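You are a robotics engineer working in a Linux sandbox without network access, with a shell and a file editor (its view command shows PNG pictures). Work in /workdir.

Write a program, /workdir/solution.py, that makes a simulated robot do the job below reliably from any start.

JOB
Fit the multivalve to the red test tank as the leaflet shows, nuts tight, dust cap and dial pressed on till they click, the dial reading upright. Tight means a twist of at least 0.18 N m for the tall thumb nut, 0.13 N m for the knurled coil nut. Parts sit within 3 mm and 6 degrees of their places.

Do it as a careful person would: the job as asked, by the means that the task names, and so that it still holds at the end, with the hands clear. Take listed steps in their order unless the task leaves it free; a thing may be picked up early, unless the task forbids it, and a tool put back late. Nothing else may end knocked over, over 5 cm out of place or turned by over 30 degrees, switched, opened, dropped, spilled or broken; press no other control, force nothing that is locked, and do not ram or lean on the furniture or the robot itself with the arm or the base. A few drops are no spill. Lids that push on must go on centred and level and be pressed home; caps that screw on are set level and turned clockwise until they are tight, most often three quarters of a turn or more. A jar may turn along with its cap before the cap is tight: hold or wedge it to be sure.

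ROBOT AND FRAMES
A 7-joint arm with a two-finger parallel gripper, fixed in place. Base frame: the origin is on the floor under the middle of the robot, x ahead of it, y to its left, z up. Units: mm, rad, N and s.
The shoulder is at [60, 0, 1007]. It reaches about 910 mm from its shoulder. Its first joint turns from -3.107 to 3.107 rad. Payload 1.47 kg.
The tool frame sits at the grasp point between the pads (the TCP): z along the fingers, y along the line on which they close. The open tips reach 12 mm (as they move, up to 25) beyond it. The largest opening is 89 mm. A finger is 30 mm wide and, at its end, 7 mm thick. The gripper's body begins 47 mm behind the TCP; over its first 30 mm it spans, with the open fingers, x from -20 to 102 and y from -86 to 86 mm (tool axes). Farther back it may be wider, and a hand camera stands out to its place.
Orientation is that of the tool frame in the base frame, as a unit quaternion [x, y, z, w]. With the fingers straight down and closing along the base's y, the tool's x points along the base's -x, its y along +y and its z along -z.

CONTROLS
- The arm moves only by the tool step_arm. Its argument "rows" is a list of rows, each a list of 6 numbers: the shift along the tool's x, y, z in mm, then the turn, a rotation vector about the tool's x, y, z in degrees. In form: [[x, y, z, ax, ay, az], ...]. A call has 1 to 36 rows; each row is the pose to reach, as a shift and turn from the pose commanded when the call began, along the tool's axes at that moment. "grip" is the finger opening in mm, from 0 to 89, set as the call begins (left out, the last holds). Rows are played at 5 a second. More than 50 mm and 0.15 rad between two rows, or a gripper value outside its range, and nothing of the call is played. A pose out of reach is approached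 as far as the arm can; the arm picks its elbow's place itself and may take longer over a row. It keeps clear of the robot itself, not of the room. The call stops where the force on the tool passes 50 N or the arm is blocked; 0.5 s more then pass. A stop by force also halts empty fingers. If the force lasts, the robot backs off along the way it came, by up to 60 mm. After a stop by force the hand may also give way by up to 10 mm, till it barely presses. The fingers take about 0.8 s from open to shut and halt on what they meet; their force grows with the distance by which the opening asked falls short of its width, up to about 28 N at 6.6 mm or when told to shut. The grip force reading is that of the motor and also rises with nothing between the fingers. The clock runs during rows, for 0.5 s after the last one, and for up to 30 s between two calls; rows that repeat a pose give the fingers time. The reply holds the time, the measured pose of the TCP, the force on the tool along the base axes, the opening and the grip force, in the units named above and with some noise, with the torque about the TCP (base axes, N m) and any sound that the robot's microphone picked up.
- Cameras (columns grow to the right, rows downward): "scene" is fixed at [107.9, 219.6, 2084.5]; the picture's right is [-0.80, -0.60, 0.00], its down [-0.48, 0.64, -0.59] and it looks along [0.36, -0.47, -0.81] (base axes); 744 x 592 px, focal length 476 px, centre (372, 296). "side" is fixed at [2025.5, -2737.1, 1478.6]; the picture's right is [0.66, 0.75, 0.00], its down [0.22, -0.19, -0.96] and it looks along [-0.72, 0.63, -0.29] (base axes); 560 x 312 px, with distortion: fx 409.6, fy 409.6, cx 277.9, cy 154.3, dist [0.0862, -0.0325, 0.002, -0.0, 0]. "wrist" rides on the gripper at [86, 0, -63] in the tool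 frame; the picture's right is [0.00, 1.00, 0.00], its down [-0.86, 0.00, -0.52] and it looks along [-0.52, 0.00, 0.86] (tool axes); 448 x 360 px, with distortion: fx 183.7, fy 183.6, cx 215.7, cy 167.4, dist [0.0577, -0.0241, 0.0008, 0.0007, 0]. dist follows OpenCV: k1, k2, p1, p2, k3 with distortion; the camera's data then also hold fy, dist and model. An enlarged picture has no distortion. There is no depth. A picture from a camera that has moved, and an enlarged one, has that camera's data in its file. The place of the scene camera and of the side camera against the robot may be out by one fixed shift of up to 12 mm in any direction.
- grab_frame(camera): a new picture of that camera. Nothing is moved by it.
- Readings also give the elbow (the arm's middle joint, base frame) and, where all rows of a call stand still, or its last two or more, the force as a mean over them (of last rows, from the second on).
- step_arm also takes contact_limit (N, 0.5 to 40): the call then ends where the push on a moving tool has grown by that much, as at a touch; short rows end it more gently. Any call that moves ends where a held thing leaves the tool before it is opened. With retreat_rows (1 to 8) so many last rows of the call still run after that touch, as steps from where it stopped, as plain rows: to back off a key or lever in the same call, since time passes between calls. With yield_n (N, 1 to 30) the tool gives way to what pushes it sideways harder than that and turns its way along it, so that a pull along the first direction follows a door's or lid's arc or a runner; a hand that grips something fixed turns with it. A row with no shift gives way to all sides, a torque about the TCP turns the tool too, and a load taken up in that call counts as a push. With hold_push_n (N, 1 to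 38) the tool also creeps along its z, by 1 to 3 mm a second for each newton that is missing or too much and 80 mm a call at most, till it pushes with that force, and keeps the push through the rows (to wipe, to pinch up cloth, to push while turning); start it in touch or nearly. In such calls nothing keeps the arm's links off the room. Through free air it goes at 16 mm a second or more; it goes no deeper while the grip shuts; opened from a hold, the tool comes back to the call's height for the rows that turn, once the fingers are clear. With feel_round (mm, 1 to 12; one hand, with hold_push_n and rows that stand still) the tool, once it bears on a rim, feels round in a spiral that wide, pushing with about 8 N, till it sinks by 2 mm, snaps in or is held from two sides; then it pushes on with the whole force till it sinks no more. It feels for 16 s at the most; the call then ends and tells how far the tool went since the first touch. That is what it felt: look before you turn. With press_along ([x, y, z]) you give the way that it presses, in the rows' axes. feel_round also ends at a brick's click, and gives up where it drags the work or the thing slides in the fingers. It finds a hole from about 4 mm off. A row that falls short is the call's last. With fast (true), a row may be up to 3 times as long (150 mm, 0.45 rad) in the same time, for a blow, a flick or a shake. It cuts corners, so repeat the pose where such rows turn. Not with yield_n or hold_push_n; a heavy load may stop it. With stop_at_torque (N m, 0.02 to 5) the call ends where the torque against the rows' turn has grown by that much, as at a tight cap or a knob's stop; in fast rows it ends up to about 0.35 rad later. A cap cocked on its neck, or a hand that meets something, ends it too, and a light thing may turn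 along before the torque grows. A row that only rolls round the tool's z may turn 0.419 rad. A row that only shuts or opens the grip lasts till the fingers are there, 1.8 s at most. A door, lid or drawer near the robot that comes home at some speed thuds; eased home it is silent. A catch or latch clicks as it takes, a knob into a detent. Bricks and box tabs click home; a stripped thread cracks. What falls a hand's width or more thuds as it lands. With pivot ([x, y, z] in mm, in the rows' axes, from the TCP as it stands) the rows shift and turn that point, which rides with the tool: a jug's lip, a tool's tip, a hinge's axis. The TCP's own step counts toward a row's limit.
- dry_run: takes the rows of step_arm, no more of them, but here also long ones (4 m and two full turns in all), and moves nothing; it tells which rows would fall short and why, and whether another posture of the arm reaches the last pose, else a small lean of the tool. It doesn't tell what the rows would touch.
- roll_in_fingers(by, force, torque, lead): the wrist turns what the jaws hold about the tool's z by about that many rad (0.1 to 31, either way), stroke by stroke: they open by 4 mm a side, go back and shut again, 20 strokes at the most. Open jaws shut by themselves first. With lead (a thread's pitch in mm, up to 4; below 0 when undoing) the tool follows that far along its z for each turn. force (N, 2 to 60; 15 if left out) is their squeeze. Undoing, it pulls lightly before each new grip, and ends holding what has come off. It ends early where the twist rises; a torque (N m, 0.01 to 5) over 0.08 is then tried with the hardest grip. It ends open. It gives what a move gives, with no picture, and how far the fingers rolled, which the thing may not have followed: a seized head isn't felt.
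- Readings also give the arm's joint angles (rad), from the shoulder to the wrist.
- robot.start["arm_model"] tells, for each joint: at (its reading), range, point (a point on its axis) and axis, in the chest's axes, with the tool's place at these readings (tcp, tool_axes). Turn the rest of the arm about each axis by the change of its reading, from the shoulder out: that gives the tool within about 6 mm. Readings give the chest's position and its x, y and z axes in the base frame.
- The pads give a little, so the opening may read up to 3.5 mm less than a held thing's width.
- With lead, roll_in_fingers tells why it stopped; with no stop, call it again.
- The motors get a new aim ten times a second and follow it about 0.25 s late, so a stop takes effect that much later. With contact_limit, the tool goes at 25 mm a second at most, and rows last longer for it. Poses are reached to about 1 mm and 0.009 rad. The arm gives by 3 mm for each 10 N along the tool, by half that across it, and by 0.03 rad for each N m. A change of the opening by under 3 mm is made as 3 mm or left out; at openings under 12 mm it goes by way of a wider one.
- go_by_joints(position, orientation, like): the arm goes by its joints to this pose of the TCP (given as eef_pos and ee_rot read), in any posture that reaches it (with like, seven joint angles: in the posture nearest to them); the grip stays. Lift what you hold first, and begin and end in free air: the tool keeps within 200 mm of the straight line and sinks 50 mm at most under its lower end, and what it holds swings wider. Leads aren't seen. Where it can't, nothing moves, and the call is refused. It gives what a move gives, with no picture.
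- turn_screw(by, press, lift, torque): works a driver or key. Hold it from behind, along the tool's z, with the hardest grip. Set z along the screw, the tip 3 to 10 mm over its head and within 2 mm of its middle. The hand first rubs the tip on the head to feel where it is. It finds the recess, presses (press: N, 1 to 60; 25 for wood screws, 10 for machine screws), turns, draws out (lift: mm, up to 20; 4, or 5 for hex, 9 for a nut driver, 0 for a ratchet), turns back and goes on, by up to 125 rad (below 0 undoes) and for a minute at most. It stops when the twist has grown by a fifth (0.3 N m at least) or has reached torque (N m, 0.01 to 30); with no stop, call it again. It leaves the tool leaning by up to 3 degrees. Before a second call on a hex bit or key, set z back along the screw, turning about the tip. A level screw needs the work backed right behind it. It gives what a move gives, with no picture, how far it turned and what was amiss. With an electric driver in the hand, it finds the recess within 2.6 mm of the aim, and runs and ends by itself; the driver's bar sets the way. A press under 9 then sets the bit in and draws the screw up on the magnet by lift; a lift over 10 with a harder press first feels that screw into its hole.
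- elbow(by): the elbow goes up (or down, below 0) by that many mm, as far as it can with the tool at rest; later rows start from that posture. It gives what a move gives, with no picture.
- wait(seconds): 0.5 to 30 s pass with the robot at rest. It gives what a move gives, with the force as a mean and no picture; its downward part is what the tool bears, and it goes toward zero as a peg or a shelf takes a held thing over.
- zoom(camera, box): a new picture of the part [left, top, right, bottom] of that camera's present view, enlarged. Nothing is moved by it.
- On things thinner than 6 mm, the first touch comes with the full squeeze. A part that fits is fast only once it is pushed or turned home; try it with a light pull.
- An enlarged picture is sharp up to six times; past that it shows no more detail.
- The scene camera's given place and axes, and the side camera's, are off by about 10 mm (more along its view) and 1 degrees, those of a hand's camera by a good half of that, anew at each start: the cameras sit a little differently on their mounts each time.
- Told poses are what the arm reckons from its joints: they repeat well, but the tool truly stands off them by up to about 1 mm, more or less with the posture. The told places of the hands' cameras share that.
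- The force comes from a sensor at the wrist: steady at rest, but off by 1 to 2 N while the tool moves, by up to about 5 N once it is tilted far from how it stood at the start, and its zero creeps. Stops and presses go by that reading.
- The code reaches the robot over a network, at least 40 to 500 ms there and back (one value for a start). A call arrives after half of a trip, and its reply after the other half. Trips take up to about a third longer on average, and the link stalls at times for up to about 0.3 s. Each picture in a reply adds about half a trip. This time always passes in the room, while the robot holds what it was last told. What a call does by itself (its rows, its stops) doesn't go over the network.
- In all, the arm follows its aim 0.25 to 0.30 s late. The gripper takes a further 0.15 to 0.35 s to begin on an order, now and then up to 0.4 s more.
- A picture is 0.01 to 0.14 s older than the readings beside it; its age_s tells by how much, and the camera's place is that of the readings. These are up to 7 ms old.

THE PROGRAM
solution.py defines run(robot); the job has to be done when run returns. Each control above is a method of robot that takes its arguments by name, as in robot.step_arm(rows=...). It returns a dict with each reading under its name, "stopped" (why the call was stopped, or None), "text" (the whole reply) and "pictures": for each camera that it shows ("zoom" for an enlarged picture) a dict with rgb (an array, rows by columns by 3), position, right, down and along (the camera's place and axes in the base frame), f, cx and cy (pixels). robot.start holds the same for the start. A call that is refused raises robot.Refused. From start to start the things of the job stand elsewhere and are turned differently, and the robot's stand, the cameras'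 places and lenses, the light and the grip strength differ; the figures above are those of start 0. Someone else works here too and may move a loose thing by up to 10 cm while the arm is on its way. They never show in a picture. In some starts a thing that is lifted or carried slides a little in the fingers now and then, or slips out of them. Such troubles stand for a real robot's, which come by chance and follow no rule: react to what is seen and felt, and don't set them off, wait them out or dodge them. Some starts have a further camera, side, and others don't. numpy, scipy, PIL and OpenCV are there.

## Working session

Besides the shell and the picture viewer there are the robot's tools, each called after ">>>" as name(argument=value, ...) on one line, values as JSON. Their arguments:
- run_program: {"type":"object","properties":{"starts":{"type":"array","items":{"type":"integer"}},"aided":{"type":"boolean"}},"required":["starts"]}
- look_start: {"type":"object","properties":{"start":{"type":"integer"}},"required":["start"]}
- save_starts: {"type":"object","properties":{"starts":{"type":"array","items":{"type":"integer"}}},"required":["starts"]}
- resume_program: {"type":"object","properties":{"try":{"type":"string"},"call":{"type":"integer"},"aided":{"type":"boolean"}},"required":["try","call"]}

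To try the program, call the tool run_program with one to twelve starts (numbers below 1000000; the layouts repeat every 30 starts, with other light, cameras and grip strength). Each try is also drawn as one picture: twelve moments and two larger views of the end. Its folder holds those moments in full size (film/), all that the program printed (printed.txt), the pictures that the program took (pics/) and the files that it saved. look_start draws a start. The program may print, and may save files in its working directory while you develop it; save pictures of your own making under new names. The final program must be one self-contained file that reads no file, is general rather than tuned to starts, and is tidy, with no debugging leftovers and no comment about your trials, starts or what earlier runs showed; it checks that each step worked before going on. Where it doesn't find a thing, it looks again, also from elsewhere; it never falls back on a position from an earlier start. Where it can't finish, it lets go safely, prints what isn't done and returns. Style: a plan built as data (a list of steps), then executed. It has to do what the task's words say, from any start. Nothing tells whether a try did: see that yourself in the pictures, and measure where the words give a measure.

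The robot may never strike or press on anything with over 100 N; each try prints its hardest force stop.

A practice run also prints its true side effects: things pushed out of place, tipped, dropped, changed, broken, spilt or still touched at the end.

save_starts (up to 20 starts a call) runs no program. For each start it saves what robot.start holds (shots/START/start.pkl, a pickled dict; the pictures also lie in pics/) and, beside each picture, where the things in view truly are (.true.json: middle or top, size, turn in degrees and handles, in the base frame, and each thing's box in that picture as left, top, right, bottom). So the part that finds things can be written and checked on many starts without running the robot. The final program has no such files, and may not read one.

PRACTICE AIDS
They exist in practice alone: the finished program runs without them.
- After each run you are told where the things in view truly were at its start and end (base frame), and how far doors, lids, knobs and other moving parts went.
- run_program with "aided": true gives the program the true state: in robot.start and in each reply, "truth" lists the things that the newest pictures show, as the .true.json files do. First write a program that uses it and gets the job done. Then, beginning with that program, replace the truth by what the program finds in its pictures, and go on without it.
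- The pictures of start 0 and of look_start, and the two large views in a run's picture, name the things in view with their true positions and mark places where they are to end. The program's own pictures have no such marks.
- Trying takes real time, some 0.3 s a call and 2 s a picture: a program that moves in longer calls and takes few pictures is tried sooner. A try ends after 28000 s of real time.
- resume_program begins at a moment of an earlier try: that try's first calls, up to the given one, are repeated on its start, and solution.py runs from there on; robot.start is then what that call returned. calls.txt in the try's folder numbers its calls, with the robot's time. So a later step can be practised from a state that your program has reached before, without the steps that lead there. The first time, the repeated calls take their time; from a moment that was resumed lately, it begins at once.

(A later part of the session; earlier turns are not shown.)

```bash
cd /workdir && ls && wc -l src/*.py && cat dev/build.py && cat src/99_plan.py
```

```text
dev
pics
runs
shots
solution.py
src
start0
   258 src/10_geometry.py
   126 src/20_shapes.py
   247 src/30_picture.py
   230 src/40_arm.py
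   142 src/50_eye.py
   150 src/60_bench.py
   261 src/70_finding.py
   213 src/75_scout.py
   223 src/80_planner.py
   185 src/85_hand.py
   348 src/99_plan.py
  2383 total
import glob,sys
src=''.join(open(f).read() for f in sorted(glob.glob('/workdir/src/*.py')))
for f in sys.argv[1:]: src+='\n\n'+open(f).read()
open('/workdir/solution.py','w').write(src.rstrip('\n')+'\n')
# ---------------------------------------------------------------- the plan

@dataclass(frozen=True)
class Step:
    """One step of the leaflet.

    seat is the part's place in the valve's frame. entry is the height over the seat at which the part
    first meets what it goes on, rest the height at which it stays until it is pressed or screwed home.
    A part that comes down to within play of its rest has gone on.
    """
    name: str
    kind: Kind
    seat: tuple
    entry: float
    rest: float
    play: float = 0.0
    click: bool = False
    twist: float = 0.0


PLAN = (
    Step("seal ring round the collar", SEAL, (0, 0, -VALVE_SEAT), entry=4.0, rest=3.0, play=10.0),
    Step("multivalve on the studs", BODY, (0, 0, 0), entry=54.0, rest=0.0, play=4.0),
    Step("first thumb nut tight", NUT, (STUDS[0], 0, 0), entry=7.0, rest=5.3, twist=0.18),
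    Step("second thumb nut tight", NUT, (STUDS[1], 0, 0), entry=7.0, rest=5.3, twist=0.18),
    Step("dust cap clicked on", CAP, (*FILLER, 11.0), entry=9.5, rest=1.2, play=3.0, click=True),
    Step("dial clicked on upright", GAUGE, (*DIAL_BOSS, 14.8), entry=5.6, rest=1.2, play=2.2, click=True),
    Step("coil on its post", MAGNET, (*COIL_POST, 6.5), entry=33.5, rest=0.4, play=6.0),
    Step("coil nut tight", KNOB, (*COIL_POST, 33.5), entry=6.5, rest=5.5, twist=0.13),
)


def station_of(step, seat):
    if step.twist:
        return Station(seat, step.entry + 3, final=True, threaded=True)
    return Station(raised(seat, step.rest), step.entry + 10 - step.rest, final=True)


class Fitter:
    """Carries out the steps of the plan and checks each of them."""

    def __init__(self, robot):
        self.arm = arm = Arm(robot)
        self.eye = eye = Eye(robot, arm)
        self.bench = bench = Bench(arm, find_tank(arm, eye))
        self.scout = Scout(arm, eye, bench, [step.kind for step in PLAN])
        self.planner = Planner(arm, bench)
        self.hand = Hand(arm, eye, bench, self.planner)
        self.base = bench.things[0]
        self.mounted = {}
        self.run_down = set()
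        self.stray = None
        self.scout.overview()

    def valve_on(self, pose):
        """The valve's frame for a pose of the base, which is the tank until the valve is on."""
        return pose if self.base.shape is VALVE else raised(pose, VALVE_SEAT)

    def seat_of(self, step):
        return self.valve_on(self.base.pose) @ shift(step.seat)

    def sight_seat(self, step, picture, part, pose):
        """The step's seat as the picture shows it, with the step's part at the given pose."""
        base = self.base
        others = self.bench.solids(base, part) + [(part.shape, pose)]
        fit = refine([picture], base.shape, base.pose, (1.5, 1.5, 0.7, 0.005, 0.005, 0.01), others, (2, 1.2, 0.8, 0.6))
        return self.valve_on(fit.pose if fit.quality > 0.3 else base.pose) @ shift(step.seat)

    def seat_picture(self, step, height):
        point = place(self.seat_of(step)) + Z * (height + step.kind.height) / 2
        return self.eye.close(point + 0.2 * (place(self.base.pose) - point), 100 if step.kind is BODY else 55)

    def take(self, part, goal, direct=True):
        """Takes the part in the best way there is; returns the station that the grasp is meant for."""
        for move in islice(self.planner.moves(part, goal, direct), 10):
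            if self.hand.take(part, move):
                return move.station
        raise Setback(f"there is no way to take the {part.kind.name}")

    def shut_in(self):
        """A step and its part, if the valve and its fittings would leave too little room to take that."""
        bench = self.bench
        for index, step in list(enumerate(PLAN))[2:]:
            fittings = [Thing(earlier.kind.shape, self.seat_of(earlier)) for earlier in PLAN[1:index]]
            for part in bench.parts([step.kind]):
                if length(part.middle - place(bench.tank)) < 180:
                    now = self.planner.costs_to_take(part).min()
                    bench.things += fittings
                    later = self.planner.costs_to_take(part).min()
                    del bench.things[-len(fittings):]
                    if later >= now + 3:
                        return step, part
        return None, None

    def lay_out(self):
        """Finds all parts, and moves those away from the tank that would be shut in."""
        for _ in range(6):
            self.arm.grip(0)
            self.scout.search(lambda: not self.scout.missing())
            step, part = self.shut_in()
            if part is None:
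                return
            if part := self.scout.inspect(part):
                self.hand.set_down(self.take(part, station_of(step, self.seat_of(step)), direct=False))

    def fetch(self, step):
        """Gets the step's part into a grasp that can mount it, setting it down on the way if need be."""
        goal = station_of(step, self.seat_of(step))
        part, self.stray = self.stray or self.scout.find(step.kind), None
        for _ in range(5):
            # Which way up a small part lies on the tank is not sure, so it is first put on the bench.
            sure = step.kind in (SEAL, BODY) or part.middle[2] < self.bench.level + 40
            station = self.take(part, goal, direct=sure)
            if station is goal:
                return
            part = self.hand.set_down(station)
            if step.kind.keyed or not sure:
                part = self.scout.find(step.kind)
        raise Setback(f"the {step.kind.name} could not be brought into a good grasp")

    def line_up(self, step, spin, height):
        """Corrects the held part's place over its seat by eye; returns the seat."""
        arm, hand = self.arm, self.hand
        for _ in range(3):
            picture = self.seat_picture(step, height)
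            if not hand.look(picture) or (step.twist and between(axis(hand.held), -Z) > 5 * DEG):
                raise Setback(f"the {step.kind.name} has turned in the fingers")
            seat = self.sight_seat(step, picture, hand.part, hand.part_pose)
            tool = hand.tool_for(raised(seat @ spin, height))
            miss = gap(arm.pose, tool)
            arm.go([tool])
            if length(miss[:3]) < 3 and length(miss[3:]) < 3 * DEG:
                break
        return seat

    def thread_holds(self, zero):
        """Gives the held nut a first turn, then tries it with a light pull."""
        arm, nut = self.arm, self.hand.part_pose
        arm.step(swung(arm.aim, np.outer(np.linspace(0.1, 0.5, 5), -axis(nut)), place(nut)), loaded=True)
        arm.step([raised(arm.pose, 4)] * 3, loaded=True)
        pull = zero[2] - arm.force[2]
        arm.step([raised(arm.aim, -3.5)] * 2, loaded=True)
        return pull > 2.5

    def goes_on(self, step, seat):
        """Lowers the held part onto the seat, feeling round if need be; tells whether it has gone on."""
        arm, hand, zero = self.arm, self.hand, self.arm.force

        def above_rest():
            return (place(hand.part_pose) - place(seat))[2] - step.rest

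        arm.lower(raised(arm.aim, step.rest - step.entry - 10), 3.0, 13)
        if self.thread_holds(zero) if step.twist else above_rest() < step.play:
            return True
        sunk = hand.feel_in()
        if self.thread_holds(zero) if step.twist else above_rest() < step.play + 2 * sunk:
            return True
        arm.follow([hand.tool_for(raised(hand.part_pose, step.entry + 10 - step.rest - above_rest()))], 5, contact_limit=6)
        return above_rest() + step.rest < step.entry + 4

    def mount(self, step):
        """Puts the held part on its seat and lets it go."""
        arm, hand, part = self.arm, self.hand, self.hand.part
        station, hover = station_of(step, self.seat_of(step)), step.entry + 10
        arm.sounds.clear()
        for _ in range(3):
            spin = hand.carry(station, hover - (place(station.pose) - place(self.seat_of(step)))[2])
            seat = self.line_up(step, spin, hover)
            tool = hand.tool_for(raised(seat @ spin, step.entry + 3))
            arm.go([tool], stride=5)
            arm.trim(tool)
            with suppress(Dropped):
                if not self.goes_on(step, seat):
                    continue
            part.kind, self.mounted[step] = None, part
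            self.scout.wanted.remove(step.kind)
            hand.let_go(raised(self.seat_of(step), step.rest))
            return
        raise Setback(f"the {step.kind.name} does not go on")

    def check(self, step, highest):
        """Makes sure by eye that the step's part sits on its seat, or over it by up to a height."""
        kind, part, best = step.kind, self.mounted[step], None
        for side in (None, 0.0, 2.1, -2.1):
            seat = self.seat_of(step)
            if side is not None and not self.scout.visit(place(seat) + 10 * Z, 60, 170, 30 * DEG, side, without=[part]):
                continue
            picture = self.seat_picture(step, highest)
            seat = self.sight_seat(step, picture, part, raised(seat, highest))
            fit = locate(picture, kind.shape, raised(seat, highest / 2), grid(0.75, 3, 3, 1.5 + highest / 2),
                         (2, 2, 1.5, 0.04, 0.04, 0.05 * (kind in (BODY, MAGNET))), self.bench.solids(part))
            pose = dial_turned(picture, fit.pose, 180) if kind is GAUGE else fit.pose
            if kind is MAGNET:
                plug = plug_fit([picture], [pose], self.bench.solids(part))
                pose, fit.quality = plug.pose, fit.quality * (plug.evidence > 5)
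            # The distance shows only through the part's size, which is known to a third of a mm.
            doubts = np.linspace(-0.33, 0.33, 23)
            offsets = gap(seat, shift(np.outer(doubts, place(pose) - picture.eye) / kind.radius) @ pose)
            misses = length(offsets[:, :3] - np.outer(np.clip(offsets[:, 2], 0, highest), Z))
            k = (misses + 2 * np.abs(doubts)).argmin()
            fit.pose = nudged(self.seat_of(step), offsets[k])
            if fit.quality > 0.45 and misses[k] < 2 + highest / 5 and length(offsets[k, 3:]) < 4 * DEG:
                part.pose = fit.pose
                return
            best = fit if best is None or fit.quality > best.quality else best
        del self.mounted[step]
        self.run_down.discard(step)
        self.scout.wanted.append(kind)
        part.kind, part.pose = kind, best.pose
        if best.quality > 0.45:
            self.stray = part
        else:
            self.bench.things.remove(part)
            self.scout.forget(place(seat))
        raise Setback(f"the {kind.name} does not sit right")

    def press(self, step):
        """Presses the part with the shut fingertips until it clicks."""
        arm, bench, part = self.arm, self.bench, self.mounted[step]
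        top = shift(apply(part.pose, (0, 0, step.kind.height)))
        tools = arm.leaning(top @ pointing_down(circle(24)) @ shift(0, 0, 10 - tip_reach(0) - 20), (0, 0, 34), EASY_STRETCH)
        costs = self.planner.rate(raised(tools, -10)[None], 0.0, Station(top, 10), bench.solids(part))[0]
        costs += 0.3 * length(gap(arm.aim, tools)[:, 3:])
        arm.grip(0)
        tool = next((tools[k] for k in np.argsort(costs)[:6] if np.isfinite(costs[k]) and bench.travel(tools[k])), None)
        if tool is None:
            raise Setback(f"there is no way to press the {step.kind.name}")
        arm.trim(tool)
        zero = arm.force
        arm.lower(raised(arm.aim, -14), 3.0, 8)
        for _ in range(14):
            load = arm.force[2] - zero[2]
            if arm.heard("snap", "click") or load > 40:
                break
            arm.push(min(load + 11, 46), zero)
        arm.step([raised(arm.pose, 0.3)] * 2, loaded=True)
        arm.go(self.hand.way_out(raised(arm.aim, 5), part))
        if not arm.heard("snap", "click"):
            raise Setback(f"the {step.kind.name} did not click")

    def screw(self, step):
        """Runs the nut down its thread, then twists it until the wrist measures more than is asked."""
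        arm, kind, part = self.arm, step.kind, self.mounted[step]
        grasps, station = grasps_of(kind), station_of(step, self.seat_of(step))
        tools = station.pose @ grasps.tools
        costs = grasps.costs + self.planner.rate(tools, grasps.widths, station, self.bench.solids(part), grasps.final)
        costs += 0.5 * length(gap(arm.aim, tools.reshape(-1, 4, 4))[:, 3:]).reshape(costs.shape)
        part.pose = raised(station.pose, 0.0 if step in self.run_down else step.rest)
        for k in np.argsort(costs, axis=None)[:8]:
            grasp = inverse(station.pose) @ self.planner.within_reach(tools.reshape(-1, 4, 4)[k][None], station)[0]
            # The fingertips have to stay off what lies under the nut, or they would turn it along.
            grasp = raised(grasp, max(5 - apply(grasp, Z * tip_reach(2 * kind.radius))[2], 0))
            if np.isfinite(costs.flat[k]) and self.hand.reach_round(part, kind, grasp, 2 * kind.radius):
                break
        else:
            raise Setback(f"there is no way to turn the {kind.name}")
        arm.trim(part.pose @ grasp)
        twist = 0.0
        for _ in range(4):
            if arm.call("roll_in_fingers", by=20.0, force=15, torque=round(1.4 * step.twist, 3), lead=1.0):
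                part.pose = station.pose
                self.run_down.add(step)
                twist = self.twist_home(1.2 * step.twist)
                if twist > 1.2 * step.twist:
                    break
        arm.go(self.hand.way_out(arm.aim, part), stride=12)
        if twist <= 1.2 * step.twist:
            raise Setback(f"the {kind.name} is not tight")

    def twist_home(self, wanted):
        """Turns the nut between the fingers in small steps up to a twist; returns the twist reached."""
        arm = self.arm
        opening, zero, twist = arm.opening, arm.torque, 0.0
        arm.step([arm.aim] * 2, grip=0.0, loaded=True)
        for _ in range(6):
            if twist <= wanted:
                arm.step([arm.aim @ turn(Z * 0.03)] * 3, loaded=True)
                twist = (zero - arm.torque) @ axis(arm.pose)
        arm.step([arm.aim] * 2, grip=opening, loaded=True)
        return twist

    def carry_out(self, step):
        if step not in self.mounted:
            if step is PLAN[0]:
                self.lay_out()
            self.fetch(step)
            self.mount(step)
        if step.click or step.twist:
            self.check(step, step.rest)
        if step.click:
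            self.press(step)
        if step.twist:
            self.screw(step)
        self.check(step, 0.0)
        if step.kind is BODY:
            self.base = self.mounted[step]

    def recover(self):
        """Sets down what is still held, and brings the hand up."""
        arm, hand, part = self.arm, self.hand, self.hand.part
        if part:
            for _ in range(2):
                if part.kind is BODY and hand.holds():
                    with suppress(Setback):
                        hand.set_down(Station(part.pose, VALVE_STROKE))
                        return
            if hand.holds():
                hand.put_aside()
            hand.part = None
            self.scout.forget(place(arm.pose))
        arm.follow(arm.leaning(raised(arm.aim, np.arange(8.0, 49, 8)), (0, 0, 20), FULL_STRETCH - 2))

    def attempt(self, step):
        """Carries out a step, trying anew after each setback; tells whether it is done."""
        for tries in range(12):
            self.planner.variety = np.clip(tries - 2, 0, 4)
            try:
                if tries:
                    self.recover()
                self.carry_out(step)
                print(f"Done: {step.name}.")
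                return True
            except (Setback, self.arm.robot.Refused) as setback:
                print(f"Setback: {setback}.")
                if isinstance(setback, Missing):
                    break
        return False

    def stand_clear(self):
        """Lets go of what is held and takes the hand away from the work."""
        for _ in range(3):
            with suppress(Setback, self.arm.robot.Refused):
                self.recover()
                self.scout.visit(place(self.bench.tank), 100, 300)
                return


def run(robot):
    try:
        fitter = Fitter(robot)
    except Setback as setback:
        print(f"Nothing is done: {setback}.")
        return
    for index, step in enumerate(PLAN):
        if not fitter.attempt(step):
            print("Not done:", ", ".join(step.name for step in PLAN[index:]))
            break
    fitter.stand_clear()
```

```bash
cd /workdir && cat src/10_geometry.py src/20_shapes.py
```

```text
"""Fits the multivalve to the red test tank in the order of the leaflet.

The wrist camera is calibrated on the tank, and every part is located by fitting the
edges of its shape to enlarged pictures. Lengths are in mm, poses are 4 x 4 matrices.
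"""
from contextlib import suppress
from dataclasses import dataclass
from functools import lru_cache, reduce
from itertools import islice

import cv2
import numpy as np
from scipy import ndimage
from scipy.spatial import cKDTree
from scipy.spatial.transform import Rotation

X, Y, Z = np.eye(3)
DEG = np.pi / 180


# ---------------------------------------------------------------- poses
# Most of these helpers also take stacks of vectors and poses.

def length(v):
    return np.linalg.norm(v, axis=-1)


def unit(v):
    return v / (length(v)[..., None] + 1e-12)


def dot(a, b):
    return (a * b).sum(-1)


def wrap(angle):
    return (angle + np.pi) % (2 * np.pi) - np.pi


def heading(v):
    return np.arctan2(v[..., 1], v[..., 0])


def between(a, b):
    return np.arccos(np.clip(dot(unit(a), unit(b)), -1, 1))


def circle(count):
    return np.arange(count) * 2 * np.pi / count


def choices(*values):
    """All combinations of the values, as one flat array for each of the lists."""
    return [column.ravel() for column in np.meshgrid(*values, indexing="ij")]


def shift(x, y=None, z=None):
    vector = np.asarray(x, float) if y is None else np.stack(np.broadcast_arrays(x, y, z), -1)
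    pose = np.zeros(vector.shape[:-1] + (4, 4)) + np.eye(4)
    pose[..., :3, 3] = vector
    return pose


def turn(vector, angle=None):
    """A turn by a rotation vector, or about a direction by an angle."""
    vector = np.asarray(vector if angle is None else vector * np.asarray(angle)[..., None], float)
    pose = shift(np.zeros_like(vector))
    pose[..., :3, :3] = Rotation.from_rotvec(vector.reshape(-1, 3)).as_matrix().reshape(vector.shape + (3,))
    return pose


def turn_of(pose):
    return Rotation.from_matrix(pose[..., :3, :3]).as_rotvec()


def turn_between(a, b):
    """The rotation vector of the shortest turn from direction a to direction b."""
    return unit(np.cross(a, b)) * between(a, b)[..., None]


def inverse(pose):
    return np.linalg.inv(pose)


def place(pose):
    return pose[..., :3, 3]


def axis(pose):
    return pose[..., :3, 2]


def yaw_of(pose):
    return heading(pose[..., :3, 0])


def apply(pose, points):
    points = np.asarray(points, float)
    offset = place(pose)[..., None, :] if pose.ndim > 2 and points.ndim > 1 else place(pose)
    return points @ np.swapaxes(pose[..., :3, :3], -1, -2) + offset


def put_at(pose, point):
    return shift(point - place(pose)) @ pose


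def raised(pose, by):
    return shift(0, 0, by) @ pose


def swung(pose, vector, pivot):
    """The pose after a turn about a point, both given in the base frame."""
    return shift(pivot) @ turn(vector) @ shift(-pivot) @ pose


def nudged(pose, change):
    """The pose after a shift and a turn, both given along its own axes."""
    return pose @ put_at(turn(change[3:6]), change[:3])


def gap(start, end):
    """The shift and the turn from one pose to another, along the axes of the first."""
    step = inverse(start) @ end
    return np.concatenate([place(step), turn_of(step)], -1)


def pointing_down(yaw):
    """A tool pose with the fingers straight down and the camera towards yaw."""
    return turn(Z, yaw) @ turn(X, np.pi)


# ---------------------------------------------------------------- solids

@dataclass(frozen=True)
class Tube:
    """An upright cylinder. edges: t top rim, b bottom rim, s sides, T and B the bore's rims."""
    x: float
    y: float
    radius: float
    low: float
    high: float
    bore: float = 0.0
    edges: str = "tsb"

    def distance(self, x, y, z):
        rho = np.sqrt((x - self.x) ** 2 + (y - self.y) ** 2)
        across = np.maximum(rho - self.radius, self.bore - rho) if self.bore else rho - self.radius
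        return beyond(across, np.maximum(self.low - z, z - self.high))

    def blocks(self, eye, rays, grow):
        ox, oy = eye[0] - self.x, eye[1] - self.y
        a = rays[:, 0] ** 2 + rays[:, 1] ** 2 + 1e-9
        middle = -(ox * rays[:, 0] + oy * rays[:, 1]) / a

        def half_chord(radius):
            return np.sqrt(np.maximum(middle ** 2 - (ox * ox + oy * oy - radius ** 2) / a, 0))

        ends = (np.array([[self.low - grow], [self.high + grow]]) - eye[2]) / (rays[:, 2] + 1e-9)
        half = half_chord(self.radius + grow)
        enter = np.maximum(np.maximum(ends.min(0), middle - half), 0)
        leave = np.minimum(np.minimum(ends.max(0), middle + half), 1)
        hit = enter < leave
        if self.bore:
            half = half_chord(self.bore - grow)
            hit &= (enter < middle - half) | (leave > middle + half)
        return hit

    def outline(self, eye, spacing):
        pieces = []
        for code, radius, z in (("t", self.radius, self.high), ("b", self.radius, self.low),
                                ("T", self.bore, self.high), ("B", self.bore, self.low)):
            if code in self.edges:
                count = int(np.clip(2 * np.pi * radius / spacing, 12, 120))
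                angles = circle(count)
                cos, sin = np.cos(angles), np.sin(angles)
                pieces.append(np.c_[self.x + radius * cos, self.y + radius * sin,
                                    np.full(count, z), -sin, cos, np.zeros(count)])
        away = np.hypot(eye[0] - self.x, eye[1] - self.y)
        if "s" in self.edges and away > 1.3 * self.radius:
            for side in (-1, 1):
                angle = np.arctan2(eye[1] - self.y, eye[0] - self.x) + side * np.arccos(self.radius / away)
                x, y = self.x + self.radius * np.cos(angle), self.y + self.radius * np.sin(angle)
                pieces.append(segment((x, y, self.low), (x, y, self.high), spacing))
        return pieces

    def hull(self):
        angles, heights = choices(circle(24), (self.low, self.high))
        return np.c_[self.x + self.radius * np.cos(angles), self.y + self.radius * np.sin(angles), heights]


@dataclass(frozen=True)
class Block:
    """A box between two corners. edges names the axes along which its edges show."""
    low: tuple
    high: tuple
    edges: str = "xyz"

    def distance(self, *coordinates):
        return beyond(*(np.maximum(low - at, at - high) for at, low, high in zip(coordinates, self.low, self.high)))

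    def blocks(self, eye, rays, grow):
        a = (np.array(self.low) - grow - eye) / (rays + 1e-9)
        b = (np.array(self.high) + grow - eye) / (rays + 1e-9)
        return np.maximum(np.minimum(a, b).max(1), 0) < np.minimum(np.maximum(a, b).min(1), 1)

    def outline(self, eye, spacing):
        corners = self.hull()
        return [segment(corners[i], corners[i | bit], spacing)
                for name, bit in zip("xyz", (4, 2, 1)) if name in self.edges
                for i in range(8) if not i & bit]

    def hull(self):
        return np.array(choices(*zip(self.low, self.high)), float).T


def beyond(*gaps):
    """The distance to a solid from the gaps along its axes; it is negative inside."""
    return np.sqrt(sum(np.maximum(gap, 0) ** 2 for gap in gaps)) + np.minimum(reduce(np.maximum, gaps), 0)


def segment(a, b, spacing):
    """Points along a line, each followed by the line's direction."""
    a, b = np.asarray(a, float), np.asarray(b, float)
    count = int(np.clip(length(b - a) / spacing, 1, 60))
    steps = (np.arange(count)[:, None] + 0.5) / count
    return np.c_[a + (b - a) * steps, np.tile(unit(b - a), (count, 1))]


@lru_cache(maxsize=256)
def hull_of(shape):
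    return np.vstack([solid.hull() for solid in shape])


def middle_of(shape, pose):
    hull = hull_of(shape)
    return apply(pose, (hull.min(0) + hull.max(0)) / 2)


def radius_of(shape):
    return length(hull_of(shape) - middle_of(shape, np.eye(4))).max()


def distance_to(shape, pose, points):
    local = np.ascontiguousarray(np.moveaxis(apply(inverse(pose), points), -1, 0), np.float32)
    return reduce(np.minimum, (solid.distance(*local) for solid in shape))


def hidden_by(shape, pose, eye, points, grow):
    """Which points are hidden from the eye by the shape, taken larger by grow."""
    back = inverse(pose)
    eye = apply(back, eye)
    rays = apply(back, points) - eye
    hidden = np.zeros(len(rays), bool)
    for solid in shape:
        hidden |= solid.blocks(eye, rays, grow)
    return hidden


# ---------------------------------------------------------------- the things of the job
# The tank's frame lies on its flange: x along the studs, y away from the label, z up.
# A part's frame lies on its axis at its underside; the valve's lies on top of its flange.

TANK_HEIGHT = 70.0
TANK_RADIUS = 85.0
STUDS = (-62.7, 70.3)
VALVE_SEAT = 11.0
DIAL_BOSS = (-17.5, 0.0)
FILLER = (17.8, -23.2)
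COIL_POST = (20.8, 17.2)

TANK = (Tube(0, 0, 40.1, -8, 0, edges="t"),
        Tube(0, 0, 20.3, 0, 2.5, 17.9, "T"),
        *(Tube(x, 0, 9.9, -18, 4.8, edges="t") for x in STUDS),
        *(Tube(x, 0, 2.6, 5, 18, edges="") for x in STUDS),
        Tube(0, 0, TANK_RADIUS, -66, -17, edges=""),
        Tube(0, 0, 76, -17, -10, edges=""),
        Block((-81, -81, -70), (81, 81, -66), ""),
        *(Tube(x, y, 7.5, -66, -60, edges="") for x in (-71, 71) for y in (-71, 71)))

VALVE = (Tube(0, 0, 39.9, -5.8, 0),
         *(Tube(x, 0, 11.3, -5.8, 0, 3.3, "tsbT") for x in STUDS),
         Block((-55, -9, -5.8), (-39, 9, 0), "x"),
         Block((39, -9, -5.8), (63, 9, 0), "x"),
         Tube(*DIAL_BOSS, 16.1, 0, 14.8, edges="ts"),
         Tube(*DIAL_BOSS, 13.6, 14.8, 20.4, edges="t"),
         Tube(*FILLER, 9.7, 0, 11, edges=""),
         Tube(*FILLER, 7.0, 11, 20.5, 4.0, "sT"),
         Tube(*COIL_POST, 8.7, 0, 6.5, edges=""),
         Tube(*COIL_POST, 6.0, 6.5, 32.8, edges="ts"),
         Tube(*COIL_POST, 2.5, 32.8, 40, edges=""),
         Tube(0, 0, 16, -62, -5.8, edges=""))
VALVE_STAND = (Tube(0, 0, 24.5, 0, 64, edges=""), Block((-41, -33, 0), (41, 33, 9), ""))

RING = (Tube(0, 0, 28, 0.4, 4.6, 21.4, "tsbTB"),)
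RING_STAND = (Block((-33, -7, 4), (33, 7, 11)), Block((-35, -14, 0), (35, 14, 4)))

THUMB_NUT = (Tube(0, 0, 10.9, 0.2, 3.0, 3.2, "tsbB"),
             Tube(0, 0, 7.1, 3.0, 22.2, edges="sb"),
             Tube(0, 0, 12.6, 22.2, 34.8, 3.0, "tsbT"))
DUST_CAP = (Tube(0, 0, 10.9, 0, 10, 8.0, "sbB"), Tube(0, 0, 10.9, 10, 15.8, edges="ts"))
DIAL = (Tube(0, 0, 18.5, 0, 6.5, 14.3, "sbB"), Tube(0, 0, 18.5, 6.5, 15.3, edges="s"),
        Tube(0, 0, 16.8, 15.3, 16.2, edges="t"))
COIL = (Tube(0, 0, 14, 0.2, 26.8, 6.6, "tsbTB"), Block((-6, 12, 13), (6, 18, 25)))
COIL_NUT = (Tube(0, 0, 11.2, 0.2, 14.8, 3.0, "tsbT"),)

# The leaflet's frame lies at the middle of its foot, leaning back with the board.
LEAFLET_LEAN = turn(-X * 33 * DEG)
LEAFLET = (Block((-218, -3, -8), (218, 110, 320)),)


# The work place beyond the white line, in the tank's frame.
NEXT_PLACE = (Block((350, -230, -70), (900, 500, -25), ""), Block((380, 70, -70), (900, 500, 230), ""))


@dataclass(frozen=True, eq=False)
class Kind:
    """A kind of part: band holds the heights between which the fingers take it across its radius."""
    name: str
    shape: tuple
    radius: float
    height: float
    band: tuple
    colour: str
    keyed: bool = False


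SEAL = Kind("seal ring", RING, 28.0, 5.0, (0.0, 5.0), "green")
BODY = Kind("multivalve", VALVE, 39.7, 40.0, (-5.8, 0.0), "yellow", keyed=True)
NUT = Kind("thumb nut", THUMB_NUT, 12.6, 35.0, (22.0, 35.0), "grey")
CAP = Kind("dust cap", DUST_CAP, 10.9, 15.8, (0.0, 15.8), "yellow")
GAUGE = Kind("dial", DIAL, 18.5, 16.2, (0.0, 16.2), "grey", keyed=True)
MAGNET = Kind("coil", COIL, 14.0, 27.0, (13.0, 25.0), "blue", keyed=True)
KNOB = Kind("coil nut", COIL_NUT, 11.3, 15.0, (0.0, 15.0), "grey")
HOLDER = Kind("ring stand", RING_STAND, 38.0, 11.0, (0.0, 0.0), "grey")
SMALL_KINDS = (SEAL, NUT, CAP, GAUGE, MAGNET, KNOB)


def tip_reach(opening):
    """How far the fingertips stand beyond the TCP."""
    return float(np.sqrt(55.0 ** 2 - ((opening - 18) / 2) ** 2) - 30)


@lru_cache(maxsize=64)
def hand_in_view(opening):
    """The fingers and the gripper's body, as far as the wrist camera sees them."""
    tip, half = tip_reach(opening), opening / 2
    solids = [Block((-24, -54, -150), (24, 54, -46))]
    for side in (-1, 1):
        for x, inner, outer, low, high in ((16, 0, 7, tip - 42, tip), (8, 7, 14, tip - 55, tip - 8),
                                           (15, -4, 43, -75, tip - 42)):
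            ys = sorted((side * (half + inner), side * (half + outer)))
            solids.append(Block((-x, ys[0], low), (x, ys[1], high)))
    return tuple(solids)


def skin(low, high, spacing, room=0.0):
    """Points all over a box, each followed by the room that it needs."""
    points = np.array(choices(*[np.linspace(a, b, int(np.ceil((b - a) / spacing)) + 1)
                                for a, b in zip(low, high)])).T
    points = points[((points == low) | (points == high)).any(1)]
    return np.c_[points, np.full(len(points), room)]


@lru_cache(maxsize=64)
def hand_points(opening, width):
    """The hand with its camera in the tool's frame, as points with the room that they need.

    The fingers are taken both at the opening and shut to the width.
    """
    tip, half = tip_reach(opening), opening / 2
    finger = np.vstack([skin((-15, half, tip - 16), (15, half + 7, tip), 4.3),
                        skin((-15, width / 2, tip_reach(width)), (15, width / 2 + 7, tip_reach(width)), 4.3),
                        skin((-15, half + 7, tip - 42), (15, half + 7, tip - 22), 7.5),
                        skin((-8, half + 14, tip - 36), (8, half + 14, tip - 8), 8),
                        *(skin((-15, half + out, tip - back), (15, half + out, tip - back), 10, 1)
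                          for out, back in ((0, 42), (10, 42), (20, 40), (31, 49), (42, 58), (42, 72), (42, 85)))])
    return np.vstack([finger, finger * (1, -1, 1, 1),
                      skin((-20, -50, -75), (20, 50, -49), 13, 3),
                      skin((-33, -48, -145), (33, 48, -80), 22, 7),
                      skin((-53, -28, -113), (-53, 28, -77), 12, 3),
                      skin((34, -22, -83), (100, 22, -49), 12, 3),
                      [(0, 0, z, 48) for z in (-160, -200, -240)]])
```

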